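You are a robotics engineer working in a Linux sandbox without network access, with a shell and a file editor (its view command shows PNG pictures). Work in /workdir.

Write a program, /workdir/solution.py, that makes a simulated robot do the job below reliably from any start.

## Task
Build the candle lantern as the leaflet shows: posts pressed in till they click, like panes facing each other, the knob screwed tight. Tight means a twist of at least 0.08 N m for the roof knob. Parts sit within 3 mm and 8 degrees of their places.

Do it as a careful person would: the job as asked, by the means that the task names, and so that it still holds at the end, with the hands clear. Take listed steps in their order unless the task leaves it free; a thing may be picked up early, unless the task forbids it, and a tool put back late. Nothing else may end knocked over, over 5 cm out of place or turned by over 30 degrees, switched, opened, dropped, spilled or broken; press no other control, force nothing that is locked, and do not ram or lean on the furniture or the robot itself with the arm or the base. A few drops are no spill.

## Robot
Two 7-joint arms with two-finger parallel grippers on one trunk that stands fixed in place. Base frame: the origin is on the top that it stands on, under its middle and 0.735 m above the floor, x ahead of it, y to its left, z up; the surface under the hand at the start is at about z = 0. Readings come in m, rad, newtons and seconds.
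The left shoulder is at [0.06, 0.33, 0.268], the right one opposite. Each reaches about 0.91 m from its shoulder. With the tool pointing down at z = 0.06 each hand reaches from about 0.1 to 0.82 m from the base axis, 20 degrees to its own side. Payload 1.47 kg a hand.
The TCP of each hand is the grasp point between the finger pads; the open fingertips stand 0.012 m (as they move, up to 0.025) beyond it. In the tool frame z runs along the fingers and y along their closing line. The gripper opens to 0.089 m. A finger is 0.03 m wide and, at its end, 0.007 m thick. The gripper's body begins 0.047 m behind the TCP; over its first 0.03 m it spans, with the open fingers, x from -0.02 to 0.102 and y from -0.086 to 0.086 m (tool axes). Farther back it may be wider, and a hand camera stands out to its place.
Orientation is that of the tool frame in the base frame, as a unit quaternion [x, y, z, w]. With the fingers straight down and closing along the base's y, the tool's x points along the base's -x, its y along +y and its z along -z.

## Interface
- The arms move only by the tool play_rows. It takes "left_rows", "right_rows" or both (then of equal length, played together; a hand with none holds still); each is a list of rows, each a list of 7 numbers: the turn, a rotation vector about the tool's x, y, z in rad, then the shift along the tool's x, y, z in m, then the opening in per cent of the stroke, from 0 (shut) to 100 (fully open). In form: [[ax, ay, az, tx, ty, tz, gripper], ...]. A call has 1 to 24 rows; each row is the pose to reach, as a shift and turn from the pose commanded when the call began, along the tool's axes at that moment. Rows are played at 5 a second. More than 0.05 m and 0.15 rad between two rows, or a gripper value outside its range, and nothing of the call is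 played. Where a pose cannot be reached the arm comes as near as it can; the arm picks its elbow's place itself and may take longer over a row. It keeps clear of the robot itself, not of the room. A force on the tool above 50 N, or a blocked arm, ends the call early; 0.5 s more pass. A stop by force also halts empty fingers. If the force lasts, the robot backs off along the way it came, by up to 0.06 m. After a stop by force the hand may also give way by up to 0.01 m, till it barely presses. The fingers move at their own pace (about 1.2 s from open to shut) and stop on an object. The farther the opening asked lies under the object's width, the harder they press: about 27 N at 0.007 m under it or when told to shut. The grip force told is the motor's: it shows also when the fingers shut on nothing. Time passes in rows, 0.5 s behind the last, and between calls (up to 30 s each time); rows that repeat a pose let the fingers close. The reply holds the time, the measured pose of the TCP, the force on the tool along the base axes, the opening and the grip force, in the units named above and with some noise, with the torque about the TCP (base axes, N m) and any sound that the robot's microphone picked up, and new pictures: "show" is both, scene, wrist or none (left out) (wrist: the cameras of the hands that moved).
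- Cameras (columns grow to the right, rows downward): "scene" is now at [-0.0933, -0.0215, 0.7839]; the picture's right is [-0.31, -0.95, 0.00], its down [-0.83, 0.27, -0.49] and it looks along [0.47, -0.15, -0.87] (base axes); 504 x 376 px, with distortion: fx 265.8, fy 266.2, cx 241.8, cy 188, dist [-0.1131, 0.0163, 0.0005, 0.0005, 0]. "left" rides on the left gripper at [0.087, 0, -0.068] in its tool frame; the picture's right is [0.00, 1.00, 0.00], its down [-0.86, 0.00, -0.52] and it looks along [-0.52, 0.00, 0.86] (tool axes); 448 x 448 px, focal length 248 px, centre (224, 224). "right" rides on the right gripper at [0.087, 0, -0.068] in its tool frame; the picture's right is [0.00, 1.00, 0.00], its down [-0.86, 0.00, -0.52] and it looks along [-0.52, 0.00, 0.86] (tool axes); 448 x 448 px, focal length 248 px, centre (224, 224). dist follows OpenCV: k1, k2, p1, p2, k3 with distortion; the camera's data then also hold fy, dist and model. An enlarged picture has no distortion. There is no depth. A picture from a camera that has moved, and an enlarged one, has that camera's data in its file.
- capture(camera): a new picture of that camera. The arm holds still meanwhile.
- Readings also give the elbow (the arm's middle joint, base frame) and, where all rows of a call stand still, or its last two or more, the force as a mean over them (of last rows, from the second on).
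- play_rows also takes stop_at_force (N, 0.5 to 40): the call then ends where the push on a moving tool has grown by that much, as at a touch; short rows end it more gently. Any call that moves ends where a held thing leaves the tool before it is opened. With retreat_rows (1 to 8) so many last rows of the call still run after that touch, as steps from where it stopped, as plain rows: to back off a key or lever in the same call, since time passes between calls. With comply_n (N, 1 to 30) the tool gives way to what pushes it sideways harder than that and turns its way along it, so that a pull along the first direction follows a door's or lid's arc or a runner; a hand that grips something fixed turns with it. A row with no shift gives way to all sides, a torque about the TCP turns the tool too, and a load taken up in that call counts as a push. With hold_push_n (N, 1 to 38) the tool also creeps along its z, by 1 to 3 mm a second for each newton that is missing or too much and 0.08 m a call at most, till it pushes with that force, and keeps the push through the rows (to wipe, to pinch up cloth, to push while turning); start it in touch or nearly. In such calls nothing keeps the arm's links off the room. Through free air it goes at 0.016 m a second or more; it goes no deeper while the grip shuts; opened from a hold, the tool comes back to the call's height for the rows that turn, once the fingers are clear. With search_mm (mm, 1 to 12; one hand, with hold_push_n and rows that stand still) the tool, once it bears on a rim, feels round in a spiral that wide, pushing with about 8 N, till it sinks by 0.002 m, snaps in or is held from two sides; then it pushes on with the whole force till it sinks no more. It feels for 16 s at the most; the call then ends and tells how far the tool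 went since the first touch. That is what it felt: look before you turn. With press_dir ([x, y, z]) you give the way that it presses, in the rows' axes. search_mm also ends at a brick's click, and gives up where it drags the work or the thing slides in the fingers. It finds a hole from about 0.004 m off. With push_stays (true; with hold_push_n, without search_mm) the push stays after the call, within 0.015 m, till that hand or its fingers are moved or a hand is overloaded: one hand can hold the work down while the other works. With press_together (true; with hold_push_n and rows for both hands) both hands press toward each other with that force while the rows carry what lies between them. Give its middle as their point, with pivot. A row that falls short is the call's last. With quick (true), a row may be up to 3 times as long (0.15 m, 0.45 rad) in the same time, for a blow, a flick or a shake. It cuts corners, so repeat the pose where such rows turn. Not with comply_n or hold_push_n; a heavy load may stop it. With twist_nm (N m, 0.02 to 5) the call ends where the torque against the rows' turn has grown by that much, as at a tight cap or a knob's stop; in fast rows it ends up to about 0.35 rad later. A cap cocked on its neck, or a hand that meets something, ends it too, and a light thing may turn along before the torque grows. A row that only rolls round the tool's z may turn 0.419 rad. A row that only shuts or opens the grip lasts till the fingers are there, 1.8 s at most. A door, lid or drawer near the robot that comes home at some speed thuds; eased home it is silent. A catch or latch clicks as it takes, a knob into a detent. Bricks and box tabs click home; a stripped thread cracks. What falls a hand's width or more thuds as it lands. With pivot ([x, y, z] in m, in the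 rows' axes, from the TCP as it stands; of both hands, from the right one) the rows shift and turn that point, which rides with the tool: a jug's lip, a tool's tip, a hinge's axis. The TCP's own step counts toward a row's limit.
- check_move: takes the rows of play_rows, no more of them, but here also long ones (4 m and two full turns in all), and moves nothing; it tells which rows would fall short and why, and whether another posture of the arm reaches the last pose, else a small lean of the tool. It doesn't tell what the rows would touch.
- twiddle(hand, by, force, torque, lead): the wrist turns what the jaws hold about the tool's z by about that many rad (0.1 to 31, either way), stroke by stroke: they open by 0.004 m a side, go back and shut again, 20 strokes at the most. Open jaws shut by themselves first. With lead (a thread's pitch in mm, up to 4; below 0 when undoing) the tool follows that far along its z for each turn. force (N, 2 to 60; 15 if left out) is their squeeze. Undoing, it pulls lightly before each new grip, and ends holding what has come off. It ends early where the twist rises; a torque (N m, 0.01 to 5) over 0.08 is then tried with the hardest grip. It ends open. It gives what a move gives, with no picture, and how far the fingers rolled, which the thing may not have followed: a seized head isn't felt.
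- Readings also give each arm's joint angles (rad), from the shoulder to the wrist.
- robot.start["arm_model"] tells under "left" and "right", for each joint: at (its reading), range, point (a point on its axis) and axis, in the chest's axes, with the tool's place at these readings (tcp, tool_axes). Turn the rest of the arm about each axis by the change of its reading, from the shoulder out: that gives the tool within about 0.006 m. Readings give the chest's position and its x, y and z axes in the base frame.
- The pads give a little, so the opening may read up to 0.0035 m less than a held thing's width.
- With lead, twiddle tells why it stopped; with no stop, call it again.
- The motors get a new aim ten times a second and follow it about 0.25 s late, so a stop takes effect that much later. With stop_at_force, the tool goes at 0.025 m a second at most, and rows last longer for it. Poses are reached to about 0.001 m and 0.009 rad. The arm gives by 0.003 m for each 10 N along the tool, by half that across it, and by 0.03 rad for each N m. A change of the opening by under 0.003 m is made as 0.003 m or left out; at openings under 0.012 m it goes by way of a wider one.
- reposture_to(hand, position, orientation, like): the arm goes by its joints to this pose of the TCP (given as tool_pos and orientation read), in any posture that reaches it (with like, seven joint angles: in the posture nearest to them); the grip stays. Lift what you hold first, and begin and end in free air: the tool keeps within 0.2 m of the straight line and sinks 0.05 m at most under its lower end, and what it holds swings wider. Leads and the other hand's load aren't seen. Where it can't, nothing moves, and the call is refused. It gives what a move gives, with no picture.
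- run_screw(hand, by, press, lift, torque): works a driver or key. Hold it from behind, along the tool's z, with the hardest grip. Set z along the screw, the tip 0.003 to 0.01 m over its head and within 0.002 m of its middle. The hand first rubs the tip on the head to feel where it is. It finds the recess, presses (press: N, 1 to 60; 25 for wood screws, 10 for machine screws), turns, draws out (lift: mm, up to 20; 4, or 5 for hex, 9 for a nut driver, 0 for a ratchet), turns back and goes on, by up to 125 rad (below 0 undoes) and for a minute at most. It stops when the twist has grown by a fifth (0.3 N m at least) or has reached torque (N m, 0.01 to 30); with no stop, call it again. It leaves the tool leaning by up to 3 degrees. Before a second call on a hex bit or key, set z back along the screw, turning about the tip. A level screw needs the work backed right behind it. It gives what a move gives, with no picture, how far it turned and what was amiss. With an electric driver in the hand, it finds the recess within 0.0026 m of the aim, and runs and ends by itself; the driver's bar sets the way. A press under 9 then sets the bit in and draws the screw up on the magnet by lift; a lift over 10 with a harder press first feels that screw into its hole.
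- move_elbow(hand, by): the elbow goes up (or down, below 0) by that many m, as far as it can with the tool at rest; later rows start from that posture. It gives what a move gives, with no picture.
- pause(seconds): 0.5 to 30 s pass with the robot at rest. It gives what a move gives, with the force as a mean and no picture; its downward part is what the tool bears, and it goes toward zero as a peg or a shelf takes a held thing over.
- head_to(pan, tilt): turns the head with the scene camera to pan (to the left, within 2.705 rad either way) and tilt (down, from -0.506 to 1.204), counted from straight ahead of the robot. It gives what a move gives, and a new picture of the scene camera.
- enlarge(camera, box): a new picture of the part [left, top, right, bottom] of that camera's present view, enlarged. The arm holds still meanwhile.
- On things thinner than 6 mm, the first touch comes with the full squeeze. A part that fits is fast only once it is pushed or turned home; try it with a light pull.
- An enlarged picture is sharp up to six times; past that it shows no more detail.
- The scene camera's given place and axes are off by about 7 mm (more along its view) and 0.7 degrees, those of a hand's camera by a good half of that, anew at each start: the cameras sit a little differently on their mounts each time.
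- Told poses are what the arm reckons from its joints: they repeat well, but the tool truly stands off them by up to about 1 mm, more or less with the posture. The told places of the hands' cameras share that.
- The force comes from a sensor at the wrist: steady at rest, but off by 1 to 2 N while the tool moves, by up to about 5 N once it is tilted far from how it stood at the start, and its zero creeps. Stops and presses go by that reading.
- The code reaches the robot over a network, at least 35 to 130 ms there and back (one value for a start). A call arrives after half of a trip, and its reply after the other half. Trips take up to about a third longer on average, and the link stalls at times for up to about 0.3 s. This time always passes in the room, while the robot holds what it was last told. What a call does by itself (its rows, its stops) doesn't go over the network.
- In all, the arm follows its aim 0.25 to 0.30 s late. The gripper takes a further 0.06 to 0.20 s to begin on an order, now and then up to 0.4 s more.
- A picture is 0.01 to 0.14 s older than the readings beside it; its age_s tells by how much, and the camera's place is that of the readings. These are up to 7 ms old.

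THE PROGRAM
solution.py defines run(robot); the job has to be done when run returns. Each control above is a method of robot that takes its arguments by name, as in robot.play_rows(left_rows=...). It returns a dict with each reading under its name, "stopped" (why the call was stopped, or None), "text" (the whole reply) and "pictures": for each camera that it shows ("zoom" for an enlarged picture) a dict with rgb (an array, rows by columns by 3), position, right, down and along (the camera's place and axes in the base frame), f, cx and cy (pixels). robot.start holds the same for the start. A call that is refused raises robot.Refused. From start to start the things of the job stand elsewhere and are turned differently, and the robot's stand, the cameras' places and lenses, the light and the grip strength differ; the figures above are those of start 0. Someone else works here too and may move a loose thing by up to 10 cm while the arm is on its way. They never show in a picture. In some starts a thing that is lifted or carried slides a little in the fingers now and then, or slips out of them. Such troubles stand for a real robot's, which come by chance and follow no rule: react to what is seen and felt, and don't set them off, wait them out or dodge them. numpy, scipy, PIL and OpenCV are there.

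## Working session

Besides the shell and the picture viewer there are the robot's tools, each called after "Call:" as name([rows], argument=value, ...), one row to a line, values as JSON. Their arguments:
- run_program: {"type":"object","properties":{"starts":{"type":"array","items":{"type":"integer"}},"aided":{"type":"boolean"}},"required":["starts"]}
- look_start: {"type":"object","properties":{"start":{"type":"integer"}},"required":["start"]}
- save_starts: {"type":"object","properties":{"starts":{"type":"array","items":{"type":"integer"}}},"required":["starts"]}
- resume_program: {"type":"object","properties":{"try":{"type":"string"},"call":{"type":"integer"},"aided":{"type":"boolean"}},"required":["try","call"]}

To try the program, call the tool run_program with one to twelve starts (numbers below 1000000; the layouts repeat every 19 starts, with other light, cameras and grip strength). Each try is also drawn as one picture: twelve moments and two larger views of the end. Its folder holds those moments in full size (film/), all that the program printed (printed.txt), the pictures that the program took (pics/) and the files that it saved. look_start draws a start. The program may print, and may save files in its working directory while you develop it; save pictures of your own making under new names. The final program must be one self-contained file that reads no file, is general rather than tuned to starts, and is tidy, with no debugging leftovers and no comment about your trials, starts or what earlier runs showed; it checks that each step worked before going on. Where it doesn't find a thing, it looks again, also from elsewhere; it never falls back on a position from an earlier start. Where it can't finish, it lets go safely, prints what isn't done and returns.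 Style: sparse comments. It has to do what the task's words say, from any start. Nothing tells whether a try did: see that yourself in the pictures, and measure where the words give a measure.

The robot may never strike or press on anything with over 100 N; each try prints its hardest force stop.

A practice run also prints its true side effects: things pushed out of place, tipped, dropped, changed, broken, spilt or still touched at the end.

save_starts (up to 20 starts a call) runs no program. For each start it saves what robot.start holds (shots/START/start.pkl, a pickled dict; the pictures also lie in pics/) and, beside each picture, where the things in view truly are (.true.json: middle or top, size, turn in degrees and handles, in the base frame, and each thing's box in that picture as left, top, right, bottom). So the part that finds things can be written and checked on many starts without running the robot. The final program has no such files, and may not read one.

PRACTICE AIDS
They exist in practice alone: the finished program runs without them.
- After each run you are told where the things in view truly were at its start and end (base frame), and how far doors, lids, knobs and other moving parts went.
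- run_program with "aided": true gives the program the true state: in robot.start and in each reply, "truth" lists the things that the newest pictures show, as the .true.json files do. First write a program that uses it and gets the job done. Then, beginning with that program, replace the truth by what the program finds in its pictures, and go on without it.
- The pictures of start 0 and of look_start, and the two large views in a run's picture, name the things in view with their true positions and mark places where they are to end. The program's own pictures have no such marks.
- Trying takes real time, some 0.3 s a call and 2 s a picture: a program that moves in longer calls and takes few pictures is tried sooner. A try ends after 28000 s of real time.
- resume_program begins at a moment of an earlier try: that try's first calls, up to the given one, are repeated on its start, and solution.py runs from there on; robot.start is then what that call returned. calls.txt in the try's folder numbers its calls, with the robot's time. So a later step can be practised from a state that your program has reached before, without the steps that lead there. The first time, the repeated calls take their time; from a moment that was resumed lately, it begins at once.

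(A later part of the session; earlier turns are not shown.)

```bash
cd /workdir && cat src/a_geometry.py src/b_parts.py src/c_vision.py
```

```text
"""Builds the candle lantern: candle, posts, orange panes, white panes, roof, knob."""
import functools
import itertools
from typing import NamedTuple

import cv2
import numpy as np
from scipy.spatial import ConvexHull
from scipy.spatial.transform import Rotation

MM = 0.001
DEG = np.pi / 180
QUARTER = np.pi / 2
UP = np.array([0.0, 0.0, 1.0])
CORNERS = ((1, 1), (1, -1), (-1, 1), (-1, -1))


class Trouble(Exception):
    """A step did not go as planned."""


# ---------------------------------------------------------------- poses

def turn(vector):
    return Rotation.from_rotvec(np.array(vector, float)).as_matrix()


def rotvec(matrix):
    return Rotation.from_matrix(matrix).as_rotvec()


def pose(position=(0, 0, 0), rotation=np.eye(3)):
    T = np.zeros(np.broadcast_shapes(np.shape(position)[:-1], np.shape(rotation)[:-2]) + (4, 4))
    T[..., :3, :3], T[..., :3, 3], T[..., 3, 3] = rotation, position, 1
    return T


def spin(x=0.0, y=0.0, z=0.0):
    return pose(rotation=turn([x, y, z]))


def flat(position, yaw=0.0):
    return pose(position, turn(np.multiply.outer(yaw, UP)))


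def inverse(T):
    R = np.swapaxes(T[..., :3, :3], -1, -2)
    return pose(-(R @ T[..., :3, 3:])[..., 0], R)


def carry(T, points):
    points = np.asarray(points, float)
    return points @ np.swapaxes(T[..., :3, :3], -1, -2) + (T[..., None, :3, 3] if points.ndim > 1 else T[..., :3, 3])


def shifted(T, by):
    return pose(T[..., :3, 3] + by, T[..., :3, :3])


def raised(T, by):
    return shifted(T, np.multiply.outer(by, UP))


def backed(T, by):
    return T @ pose(np.multiply.outer(by, -UP))


def nudged(T, step, about=np.zeros(3)):
    """T shifted by step[:3] and turned by step[3:] about its own point `about`, in the outer axes."""
    R = turn(step[..., 3:]) @ T[..., :3, :3]
    return pose(carry(T, about) + step[..., :3] - R @ about, R)


def step_to(A, B):
    return np.concatenate([B[..., :3, 3] - A[..., :3, 3],
                           rotvec(B[..., :3, :3] @ np.swapaxes(A[..., :3, :3], -1, -2))], -1)


def between(A, B, stride, swing=0.1):
    step = step_to(A, B)
    count = int(max(1, np.ceil(norm(step[:3]) / stride), np.ceil(norm(step[3:]) / swing)))
    return nudged(A, np.outer(np.arange(1, count + 1) / count, step))


def yaw_of(T):
    return np.arctan2(T[1, 0] - T[0, 1], T[0, 0] + T[1, 1])


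def tilt_of(T):
    return np.arccos(np.clip(T[..., 2, 2], -1, 1))


def wrap(angle, period=2 * np.pi):
    return (angle + period / 2) % period - period / 2


def norm(v):
    return np.sqrt(np.square(v).sum(-1))


def unit(v):
    return v / np.maximum(norm(v)[..., None], 1e-12)


def compass(angle):
    return np.array([np.cos(angle), np.sin(angle), 0 * angle])


def circuit(count):
    return np.arange(count) * 2 * np.pi / count


# ---------------------------------------------------------------- shapes

class Solid:
    """A convex body with its planes, edges and triangles."""

    def __init__(self, points, colour=None):
        self.points, self.colour = np.array(points, float), colour
        hull = ConvexHull(self.points)
        box = np.c_[np.r_[np.eye(3), -np.eye(3)], np.r_[-self.points.max(0), self.points.min(0)]]
        planes = np.r_[hull.equations, box]
        self.planes = planes[np.unique(planes.round(5) + 0.0, axis=0, return_index=True)[1]]
        self.triangles, self.normals = self.points[hull.simplices], hull.equations[:, :3]
        self.edges = []
        for i, (corners, neighbours) in enumerate(zip(hull.simplices, hull.neighbors)):
            for k, j in enumerate(neighbours):
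                a, b = self.normals[i], self.normals[j]
                if i < j and a @ b < 0.9999:
                    self.edges.append((*self.points[np.delete(corners, k)], a, b, a @ b < 0.8))

    def distance(self, points):
        return (points @ self.planes[:, :3].T + self.planes[:, 3]).max(-1)


def square(half, z, at=(0, 0)):
    hx, hy = np.broadcast_to(half, 2)
    return [MM * np.array([at[0] + i * hx, at[1] + j * hy, z]) for i, j in ((1, 1), (-1, 1), (-1, -1), (1, -1))]


def circle(radius, z, at=(0, 0), sides=32):
    return [MM * (np.array([*at, z]) + radius * compass(a)) for a in circuit(sides)]


def block(x, y, z, colour=None):
    return Solid(MM * np.array(list(itertools.product(x, y, z))), colour)


def lathe(profile, colour=None, sides=32):
    return Solid([p for radius, z in profile for p in circle(radius, z, sides=sides)], colour)


def marking(loop, normal=UP):
    return [(a, b, normal, normal, True) for a, b in zip(loop, loop[1:] + loop[:1])]


def along_edges(edges, spacing, least=1):
    samples = []
    for a, b, n1, n2, crease in edges:
        count = int(np.clip(round(norm(b - a) / spacing), 1, 40))
        shares = (np.arange(count) + 0.5) / count if count >= least else np.linspace(0.3, 0.7, least)
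        samples += [(a + t * (b - a), unit(b - a), n1, n2, crease) for t in shares]
    return [np.array(column) for column in zip(*samples)]


class Shape:
    """Solids and markings as pictures show them; `bulk` is a plainer body for collisions and colours.

    `rests` lists how it can lie on a top, each as (attitude, range of headings, number of headings to try).
    Edges are sampled at `spacing`, and short ones `least` times. After one of the moves in `twins` it looks
    almost as before; the small patch of the `telltale` colour then shows the difference.
    """

    def __init__(self, solids, markings=(), spacing=2 * MM, least=1, bulk=None, rests=(), glints=(), twins=(),
                 telltale=None):
        self.solids, self.bulk, self.twins, self.telltale = solids, bulk or solids, twins, telltale
        self.rests = [spin(z=span * k / count) @ attitude for attitude, span, count in rests for k in range(count)]
        self.colours = {s.colour for s in self.bulk} | set(glints)
        self.points = np.vstack([s.points for s in self.bulk])
        self.middle = (self.points.min(0) + self.points.max(0)) / 2
        self.radius = norm(self.points - self.middle).max()
        self.at, self.tangent, self.n1, self.n2, self.crease = along_edges(
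            [e for s in solids for e in s.edges] + list(markings), spacing, least)
        skin = np.r_[self.points, along_edges([e for s in self.bulk for e in s.edges], 7 * MM)[0]]
        self.skin = skin[np.unique((skin / (4 * MM)).round(), axis=0, return_index=True)[1]]

    def distance(self, points):
        return np.min([s.distance(points) for s in self.bulk], axis=0)

    @functools.lru_cache(None)
    def surface(self, count):
        """Evenly spread points on the coloured outside: places, normals, colours and the area of each."""
        triangles = np.concatenate([s.triangles for s in self.bulk])
        normals = np.concatenate([s.normals for s in self.bulk])
        colours = np.array([s.colour or "" for s in self.bulk for _ in s.normals])
        a, b, c = np.swapaxes(triangles, 0, 1)
        areas = np.cumsum(norm(np.cross(b - a, c - a)) / 2 * np.where(colours == self.telltale, 8, colours != ""))
        index = np.arange(count) + 0.5
        face = np.searchsorted(areas, index / count * areas[-1])
        u, v = np.outer((0.7548777, 0.5698403), index) % 1
        u, v = np.where(u + v > 1, (1 - u, 1 - v), (u, v))
        places = a[face] + u[:, None] * (b - a)[face] + v[:, None] * (c - a)[face]
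        outside = self.distance(places + 1e-4 * normals[face]) > 0
        return places[outside], normals[face][outside], colours[face][outside], areas[-1] / count


def blocked(eye, points, solids, grow):
    """Which sight lines from the eye to the points cross one of the solids."""
    hit = np.zeros(len(points), bool)
    for solid in solids:
        start = solid.planes[:, :3] @ eye + solid.planes[:, 3] - grow
        rate = (points - eye) @ solid.planes[:, :3].T
        rate[np.abs(rate) < 1e-12] = 1e-12
        t = -start / rate
        hit |= np.where(rate < 0, t, 0).max(1, initial=0) < np.where(rate > 0, t, 1).min(1, initial=1)
    return hit


def gap(shape, poses, other, place, far=0.04):
    """The room between two shapes, for each pose of the first; no more than `far`."""
    relative = inverse(place) @ poses
    room = np.full(len(poses), far)
    for A, B, M in ((shape, other, relative), (other, shape, inverse(relative))):
        near = np.flatnonzero(B.distance(carry(M, A.middle)) < A.radius + far)
        points = carry(M[near], A.skin)
        close = (np.abs(points - B.middle) < B.points.max(0) - B.middle + far).all(-1)
        np.minimum.at(room, near[np.nonzero(close)[0]], B.distance(points[close]))
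    return room


# The kit, in mm; each part's origin is the middle of its underside.
PITCH = 42
BASE_TOP, RING_TOP = 20, 25
TENON, SHOULDER, POST_TOP = 12, 112, 120
PANE_HALF, PANE_TOP = 37, 99
CANDLE_RADIUS, CANDLE_TOP = 19.1, 17
ROOF_PLATE, CHIMNEY_FOOT, CHIMNEY_TOP, STUD_TOP = 8, 24, 42, 52
KNOB_RADIUS, KNOB_NECK, KNOB_TOP = 14, 15.4, 31
UPRIGHT, LYING, ON_EDGE = spin(), spin(x=QUARTER), spin(y=QUARTER)

BASE = Shape(
    [block((-60, 60), (-60, 60), (0, BASE_TOP), "brown")],
    [e for i, j in CORNERS for e in marking(square(6.8, BASE_TOP, (i * PITCH, j * PITCH)))]
    + marking(circle(23, RING_TOP, sides=48)) + marking(circle(20.3, RING_TOP, sides=48)),
    spacing=3 * MM, rests=[(UPRIGHT, QUARTER, 6)])
POST = Shape(
    [Solid(square(4, 0) + square(5, 1) + square(5, TENON), "brown"),
     lathe(((3, SHOULDER), (3, POST_TOP - 2.5), (1.5, POST_TOP)), "yellow", 16),
     block((-4.6, 4.6), (-4.6, 4.6), (TENON, SHOULDER), "brown")]
    + [Solid(square(3.45, TENON, at) + square(3.45, SHOULDER - 2.5, at) + square(2.3, SHOULDER, at), "brown")
       for at in 5.55 * np.array(CORNERS)],
    spacing=3 * MM, rests=[(UPRIGHT, QUARTER, 1), (LYING, 2 * np.pi, 25)],
    bulk=[block((-9, 9), (-9, 9), (TENON, SHOULDER), "brown"), block((-5, 5), (-5, 5), (0, TENON), "brown"),
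          block((-2.5, 2.5), (-2.5, 2.5), (SHOULDER, POST_TOP), "yellow")], telltale="yellow",
    twins=[end @ move for end in (pose(), pose(UP * (TENON + SHOULDER) * MM) @ spin(x=np.pi))
           for move in (pose(), spin(z=30 * DEG), spin(z=-30 * DEG), *pose(np.r_[np.eye(3), -np.eye(3)] * 8 * MM))])
ORANGE_PANE, WHITE_PANE = (
    Shape([block((-PANE_HALF, PANE_HALF), (-1.5, 1.5), (0, PANE_TOP), colour)], spacing=7 * MM, least=7,
          rests=[(UPRIGHT, np.pi, 10), (LYING, np.pi, 6), (ON_EDGE, np.pi, 10)],
          twins=[nudged(pose(), np.r_[0, 0, 0, turned], UP * PANE_TOP / 2 * MM)
                 for turned in ((0, QUARTER, 0), (0, 0.5, 0), (0, -0.5, 0))])
    for colour in ("yellow", "white"))
CANDLE = Shape([lathe(((CANDLE_RADIUS, 0.8), (CANDLE_RADIUS, CANDLE_TOP)), sides=48)],
               marking(circle(CANDLE_RADIUS - 0.9, CANDLE_TOP, sides=48)), rests=[(UPRIGHT, 0, 1)],
               bulk=[lathe(((CANDLE_RADIUS, 0), (CANDLE_RADIUS, CANDLE_TOP - 0.1)), sides=16),
                     lathe(((CANDLE_RADIUS - 1, CANDLE_TOP - 0.2), (CANDLE_RADIUS - 1, CANDLE_TOP)), "red", 16)])
ROOF = Shape(
    [block((-60, 60), (-60, 60), (0, ROOF_PLATE), "brown"),
     Solid(square(36, ROOF_PLATE) + square(15, CHIMNEY_FOOT), "yellow"),
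     lathe(((14, CHIMNEY_FOOT), (14, CHIMNEY_TOP)), "yellow"),
     lathe(((3, CHIMNEY_TOP), (3, STUD_TOP)), "yellow", 16)],
    [e for i, j in CORNERS for e in marking(circle(3.85, ROOF_PLATE, (i * PITCH, j * PITCH), 12))],
    spacing=3 * MM, rests=[(UPRIGHT, QUARTER, 6)], glints=["white"])
KNOB = Shape([lathe(((9, 0), (9, KNOB_NECK)), "brown"),
              lathe(((KNOB_RADIUS, KNOB_NECK), (KNOB_RADIUS, 25.4), (12.2, 27.5), (9, 29.3), (4.5, 30.6),
                     (1, KNOB_TOP)), "brown")],
             rests=[(UPRIGHT, 0, 1), (LYING, 2 * np.pi, 8), (spin(x=150 * DEG), 2 * np.pi, 4)])
POST_SEATS = [pose(MM * np.array([i * PITCH, j * PITCH, BASE_TOP - TENON])) for i, j in CORNERS]
PANE_SEATS = [flat(MM * (PITCH * compass(a) + BASE_TOP * UP), a + QUARTER) for a in circuit(4)]
FRAME = Shape(BASE.solids + [Solid(carry(seat, s.points)) for seat in POST_SEATS for s in POST.solids[1:]],
              spacing=4 * MM)

# What stands around it.
BOARD_TOP = 9
BOARD = Shape([block((-370, 370), (-150, 150), (0, BOARD_TOP), "green")], spacing=10 * MM, rests=[(UPRIGHT, np.pi, 24)])
LEAFLET = Shape(
    [Solid([MM * np.array([x, y + dy, z + dz]) for x in (-210, 210) for y, z in ((-96.5, 5), (51, 264))
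            for dy, dz in ((0, 0), (1.8, -0.9))], "paper"),
     Solid([MM * np.array([x, y, z]) for x in (-210, 210) for y, z in ((-96, 0), (52, 261), (96.5, 0))])],
    spacing=10 * MM, rests=[(UPRIGHT, 2 * np.pi, 24)])
CLEATS = Shape([block((-72, 72), (-40, 40), (0, 12), "wood"), block((-40, 40), (-72, 72), (0, 12), "wood")])
RACK = Shape([block((-31, 31), (-19, 19), (0, 14), "wood")])
STAND = Shape([block((-30, 30), (y - 4, y + 4), (0, 18), "wood") for y in (-7, 7)])


# The gripper, in its tool frame.
STROKE = 0.0887


def tip_reach(width):
    """How far the fingertips stand beyond the TCP at this opening."""
    return np.sqrt(0.055 ** 2 - (0.0355 - (STROKE - width) / 2) ** 2) - 0.030


@functools.lru_cache(None)
def gripper_shape(millimetres):
    y, z = millimetres / 2, tip_reach(millimetres * MM) / MM
    solids = [Solid(square((22, 50), -47) + square((32, 54), -100) + square((38, 48), -155))]
    fittings = [block((-60, -30), (-30, 30), (-125, -81)), block((72, 112), (-20, 20), (-102, -60)),
                Solid(square((10, 10), -90, (88, 0)) + square((10, 10), -135, (36, 0)))]
    for s in (1, -1):
        solids += [block((-15, 15), (s * (y + 1), s * (y + 7)), (z - 50, z)),
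                   block((-15, 15), (s * (y + 1), s * (y + 13)), (z - 50, z - 10)),
                   Solid(square((17, 8), z - 42, (0, s * (y + 9))) + square((17, 10), z - 62, (0, s * (y + 12)))
                         + square((10, 6), z - 76, (0, s * (y + 38))) + square((10, 6), -75, (0, s * 40)))]
    return Shape(solids, spacing=5 * MM, bulk=solids + fittings)


def gripper(width):
    return gripper_shape(int(round(np.clip(width, 0, STROKE) / MM)))


# ---------------------------------------------------------------- pictures

BOARD_GREEN = np.array([-0.34, 0.0, -0.14])
WORK_AREA = np.array([(0.04, -0.4), (0.95, 0.39)])


def ramp(value, low, high):
    return np.clip((value - low) / (high - low), 0, 1)


def colour_cast(views):
    """A camera's colour error, judged by the board's green."""
    pixels = np.log(np.concatenate([view.soft.reshape(-1, 3) for view in views]) + 4)
    hues = pixels - pixels[:, 1:2]
    green = (hues[:, 0] < -0.12) & (hues[:, 2] < 0.03) & (pixels[:, 1] > np.log(45))
    return np.median(hues[green], axis=0) - BOARD_GREEN if green.sum() > 500 else np.zeros(3)


class View:
    """A picture with its camera. `mount` and `cast` are that camera's corrections, shared by all its views."""

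    def __init__(self, picture, mount, cast, covers=()):
        self.rgb = np.asarray(picture["rgb"])
        axes = np.array([picture[k] for k in ("right", "down", "along")], float).T
        self.told = pose(picture["position"], Rotation.from_matrix(axes).as_matrix())
        self.mount, self.cast, self.covers = mount, cast, list(covers)
        self.f = float(picture["f"])
        self.centre = np.array([picture["cx"], picture["cy"]], float) - 0.5
        self.size = np.array(self.rgb.shape[1::-1])
        self.soft = cv2.GaussianBlur(self.rgb.astype(np.float32), (0, 0), 0.7)

    @property
    def camera(self):
        return self.told @ self.mount

    def colours(self):
        """For each of the kit's colours, how much each pixel is of it, from 0 to 1."""
        r, g, b = np.moveaxis(np.log(self.soft + 4) - self.cast.astype(np.float32), -1, 0)
        warm, cool, light = r - g, b - g, np.exp(g)
        green = ramp(-warm, 0.12, 0.22)
        yellow = ramp(-cool - 0.6 * np.maximum(warm - 0.35, 0), 0.42, 0.6)
        red = ramp(warm, 0.4, 0.55) * ramp(cool, -0.06, 0)
        glare = ramp(warm + 0.9 * cool, 0.05, 0.11) * ramp(warm, 0.08, 0.13) * ramp(light, 75, 95)
        brown = np.maximum(ramp(warm, 0.3, 0.4), glare) * (1 - red) * (1 - yellow)
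        paper = ramp(-warm, -0.2, -0.13) * (1 - green) * (1 - glare) * ramp(light, 45, 65)
        white = paper * ramp(-cool, 0.01, 0.05) * (1 - ramp(self.soft[..., 0], 235, 248) * ramp(-cool, 0.05, 0.09) / 2)
        either = np.maximum.reduce([yellow, red, brown]) / 2
        return dict(green=np.maximum(green, np.maximum(either, paper / 2)), paper=np.maximum(paper, either),
                    yellow=yellow, red=red, brown=brown, white=white)

    def work_area(self):
        pixels = np.moveaxis(np.mgrid[:self.size[1], :self.size[0]][::-1], 0, -1)
        rays = np.dstack([pixels - self.centre, np.full(self.size[::-1], self.f)]) @ self.camera[:3, :3].T
        ground = self.camera[:2, 3] + rays[..., :2] * self.camera[2, 3] / np.maximum(-rays[..., 2:], 1e-6)
        return ((ground > WORK_AREA[0]) & (ground < WORK_AREA[1])).all(-1)

    def pixel(self, local):
        return local[..., :2] / np.maximum(local[..., 2:], 5 * MM) * self.f + self.centre

    def project(self, points):
        return self.pixel(carry(inverse(self.camera), points))

    def contains(self, pixels, margin=0):
        return ((pixels >= margin) & (pixels <= self.size - 1 - margin)).all(-1)

    def uncovered(self, others):
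        """1 where the picture shows the work area, and neither the gripper nor one of the others; else 0."""
        mask = self.work_area.astype(np.uint8)
        for shape, place in self.covers + list(others):
            for solid in shape.solids:
                local = carry(inverse(self.camera) @ place, solid.points)
                if local[:, 2].max() > 0.03:
                    outline = cv2.convexHull(self.pixel(local).round().astype(np.int32))
                    cv2.fillConvexPoly(mask, outline, 0)
                    cv2.polylines(mask, [outline], True, 0, int(2 + self.f * 3 * MM / max(local[:, 2].mean(), 0.1)))
        mask[int(self.centre[1] + 0.6 * self.f):] = 0
        return mask


def visible_edges(view, shape, T, camera, others):
    eye = carry(inverse(T), camera[:3, 3])
    sight = unit(eye - shape.at)
    facing1, facing2 = (sight * shape.n1).sum(1) > 0, (sight * shape.n2).sum(1) > 0
    local = carry(inverse(camera) @ T, shape.at)
    index = np.flatnonzero(((facing1 != facing2) | (facing1 & shape.crease)) & (local[:, 2] > 0.02)
                           & view.contains(view.pixel(local), 3)
                           & (np.abs((sight * shape.tangent).sum(1)) < 0.985))
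    index = index[~blocked(eye, shape.at[index], shape.solids, -0.05 * MM)]
    for other, place in view.covers + list(others):
        to_other = inverse(place) @ T
        points = shape.at[index] + 1.5 * MM * sight[index]
        index = index[~blocked(carry(to_other, eye), carry(to_other, points), other.solids, 0.4 * MM)]
    return index


def edge_peaks(view, pixels, normals, reach, count=6):
    """The strongest colour steps along each normal: their offsets in pixels and strengths from 0 to 1."""
    steps = np.arange(-reach - 2, reach + 3)
    line = pixels[:, None] + steps[None, :, None] * normals[:, None]
    along = normals[:, None, ::-1] * [1, -1]
    profile = 0
    for side in (-3, -1.5, 0, 1.5, 3):
        grid = (line + side * along).astype(np.float32)
        profile = profile + cv2.remap(view.soft, grid, None, cv2.INTER_LINEAR, borderMode=cv2.BORDER_REPLICATE) / 5
    step = profile[:, 2:] - profile[:, :-2]
    light = step.mean(-1, keepdims=True)
    slope = np.sqrt(light[..., 0] ** 2 + 4 * ((step - light) ** 2).sum(-1))
    before, here, after = slope[:, :-2], slope[:, 1:-1], slope[:, 2:]
    floor = np.maximum(0.05 * (profile[:, 2:-2].mean(-1) + 12), 2.5 * np.percentile(slope, 30))
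    strength = np.where((here >= before) & (here > after), here ** 2 / (here ** 2 + floor ** 2), 0)
    offset = steps[2:-2] + np.clip(0.5 * (before - after) / np.minimum(before - 2 * here + after, -1e-3), -1, 1)
    best = np.argsort(-strength * (1 - 0.3 * np.abs(steps[2:-2]) / reach), axis=1)[:, :count]
    return np.take_along_axis(offset, best, 1), np.take_along_axis(strength, best, 1)


def fit_edges(views, shape, place, sigma, others=(), rounds=3, starts=40):
    """Finds the parameters that lay the shape's edges on the pictures' edges.

    place(x, view) gives the shape's pose and the camera's; x is 0 +- sigma beforehand.
    Returns x and the share of the edges that the pictures bear out.
    """
    sigma = np.array(sigma, float)
    size = len(sigma)
    x, support = np.zeros(size), 0.0
    random = np.random.default_rng(0)
    for spread in [1.0, 0.3, 0.1, 0.05, 0.05][:rounds]:
        rows = []
        for view in views:
            T, camera = place(x * sigma, view)
            index = visible_edges(view, shape, T, camera, others)
            if len(index) == 0:
                continue
            at, M = shape.at[index], inverse(camera) @ T
            pixels = view.pixel(carry(M, at))
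            normals = unit(view.pixel(carry(M, at + 1e-4 * shape.tangent[index])) - pixels)[:, ::-1] * [1, -1]
            slopes = []
            for step in 0.01 * np.eye(size):
                T, camera = place((x + step) * sigma, view)
                slopes.append(((view.pixel(carry(inverse(camera) @ T, at)) - pixels) * normals).sum(1) / 0.01)
            J = np.array(slopes).T
            reach = int(np.clip(2.5 * spread * np.percentile(norm(J), 80), 5, 70))
            blur = np.maximum(0.7, 0.12 * MM * view.f / carry(M, at)[:, 2])
            rows.append((J, blur, *edge_peaks(view, pixels, normals, reach)))
        if sum(len(r[0]) for r in rows) < 4:
            return x * sigma, 0.0
        J, blur, offset, strength = (np.concatenate(r).astype(np.float32) for r in zip(*rows))
        trust = min(1.0, 60 / len(J))
        steps = random.normal(size=(starts if spread > 0.2 else 6, size)) * spread
        steps[0] = 0
        pairs = (J[:, :, None] * J[:, None, :]).reshape(len(J), -1)
        for wide in (0.3, 0.2, 0.14, 0.1, 0.07, 0.04, 0.02, 0.01, 0, 0):
            width = blur + wide * spread * norm(J)
            miss = (offset - (steps.astype(np.float32) @ J.T)[..., None]) / width[:, None]
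            match = strength / (1 + miss ** 2 / 2) ** 2
            nearest = match.argmax(-1)
            weight = match.max(-1) * trust / width ** 2
            target = offset[np.arange(len(J)), nearest]
            system = (weight @ pairs).reshape(-1, size, size) + np.eye(size)
            steps = np.linalg.solve(system, ((weight * target) @ J - x)[..., None])[..., 0]
        score = match.max(-1).sum(1) * trust - ((x + steps) ** 2).sum(1) / 2
        best = score.argmax()
        x, support = x + steps[best], float(match[best].max(-1).mean())
    return x * sigma, support


def refine(views, shape, T, sigma, others=(), **options):
    """The pose near T that the pictures show; sigma is its doubt in mm and degrees."""
    doubt = np.r_[np.array(sigma[:3]) * MM, np.radians(sigma[3:])]
    x, support = fit_edges(views, shape, lambda x, view: (nudged(T, x, shape.middle), view.camera),
                           doubt + 1e-6, others, **options)
    return nudged(T, x, shape.middle), support


def calibrate(views, mount, base, others):
    """Corrects a camera's mount by views of the base from several sides; returns the base's pose and the support."""
    for doubt, starts in ((1.0, 200), (0.5, 100), (0.2, 40)):
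        def moved(x):
            return nudged(base, np.r_[x[:3], 0, 0, x[3]])

        def remounted(x):
            return pose(x[4:7], turn(x[7:]))

        sigma = doubt * np.r_[[5 * MM] * 3, DEG, [6 * MM] * 3, [0.6 * DEG] * 3]
        x, support = fit_edges(views, BASE, lambda x, view: (moved(x), view.camera @ remounted(x)), sigma, others,
                               starts=starts)
        base, mount[:] = moved(x), mount @ remounted(x)
    return base, support


def measure_hold(views, side_view, shape, tool, held, width, firm):
    """The pose of a held shape in the tool's frame. It may have slid down, and may have shifted and turned too."""
    pads, down = carry(inverse(held), (0, 0, 0.012)), -tool[2, :3]
    depth = tip_reach(width) - carry(held, shape.points)[:, 2].min()

    def hold(x, slid):
        return shifted(nudged(held, x[:6], pads), (x[6] + slid) * down)

    def place(slid, x, view):
        return tool @ hold(x, slid), view.camera @ pose((*x[7:], 0)) if view is side_view else view.camera

    best, most = held, 0.2
    for slid in np.arange(-18 * MM if shape is POST and not firm else 2 * MM, max(depth, 3 * MM), 10 * MM):
        for shift, swing, cost in (((0.7, 0.3, 0.5), (0.4, 0.7, 0.4), 0), ((3, 0.6, 2), (3, 5, 1.5), 0.1 * firm)):
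            sigma = np.r_[np.multiply(shift, MM), np.radians(swing), 5 * MM, 1.5 * MM, 1.5 * MM]
            x, support = fit_edges(views + [side_view] * bool(side_view), shape, functools.partial(place, slid), sigma,
                                   starts=80)
            merit = support - cost - 0.02 * (abs(slid) > 5 * MM)
            debug('     hold', np.round((x + slid * np.eye(9)[6]) / ([MM] * 3 + [DEG] * 3 + [MM] * 3), 2), 'support %.2f' % support, level=2)
            if merit > most:
                best, most = hold(x, slid), merit
                debug(None, _B.update(hold=(np.round((x + slid * np.eye(9)[6]) / ([MM] * 3 + [DEG] * 3 + [MM] * 3), 2), 'support %.2f %.2f' % (support, merit))))
    debug('   in hand', _B.get('part'), *_B['hold'], level=2)
    return best


def hangs_down(views, pane):
    """Whether the pose of a pane has it upside down: by the slant of its leaves if it has any, else by its tilt."""
    x, z = np.meshgrid(np.arange(-23.5, 24), np.arange(20.5, PANE_TOP - 20))
    face = carry(pane, MM * np.dstack([x, 0 * x, z]))
    slant, contrast = 0, 1e-9
    for view in views:
        up, across = np.gradient(cv2.remap(view.soft[..., 0].copy(), view.project(face).astype(np.float32), None,
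                                           cv2.INTER_LINEAR))
        slant, contrast = slant + (np.sign(x) * up * across).sum(), contrast + (up ** 2 + across ** 2).sum()
    debug('   slant %.2f' % (slant / contrast))
    return slant / contrast > 0.08 * pane[2, 2]


class Evidence:
    """Rates poses of a shape by how much of its colours they cover in some views."""

    def __init__(self, views, shape, others):
        self.views, self.shape = views, shape
        self.places, self.normals, colours, self.area = shape.surface(400)
        names, self.layer = np.unique(colours, return_inverse=True)
        self.maps = []
        for view in views:
            layers, bare = [], view.uncovered(others)
            for name in names:
                alike = [(other, place) for other, place in others if other.colours & {name, None}]
                layers.append(np.maximum(2 * view.colours[name] - 1, -1.0 * bare) * view.uncovered(alike))
            self.maps.append(np.pad(layers, ((0, 0), (1, 1), (1, 1))))

    def rate(self, poses, every=1):
        """The area that agrees less the area that doesn't, and the area seen, summed over the views."""
        places, normals, layer = self.places[::every], self.normals[::every], self.layer[::every]
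        gain, seen = np.zeros((2, len(poses)))
        for view, layers in zip(self.views, self.maps):
            M = (inverse(view.camera) @ poses).astype(np.float32)
            R, at = M[:, :3, :3], M[:, :3, 3]
            x, y, z = (R[:, k] @ places.T.astype(np.float32) + at[:, k, None] for k in range(3))
            facing = np.maximum(0, -np.einsum("nij,ni->nj", R, unit(carry(M, self.shape.middle))) @ normals.T)
            scale = view.f / np.maximum(z, 5 * MM)
            columns, rows = ((v * scale + c + 1.5).clip(0, n + 1).astype(int)
                             for v, c, n in zip((x, y), view.centre, view.size))
            value = layers[layer, rows, columns] * facing
            gain += value.sum(1)
            seen += np.abs(value).sum(1)
        return gain * self.area * every, seen * self.area * every

    def promise(self, poses, every=1):
        """A rating that forgives much, for poses that are only roughly right."""
        gain, seen = self.rate(poses, every)
        return gain + 0.45 * seen

    def improve(self, T, spread, settle):
        """Climbs from T by random steps that shrink; `settle` keeps the tried poses out of the top."""
        random = np.random.default_rng(0)
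        best = T[None]
        for scale in np.geomspace(1, 0.08, 14):
            steps = random.normal(size=(120, 6)) * spread * scale * (random.random((120, 6)) < 0.6)
            tried = np.r_[best, settle(nudged(best[np.arange(120) % len(best)], steps, self.shape.middle))]
            best = tried[np.argsort(-self.rate(tried)[0])[:5]]
        return best[0]
```

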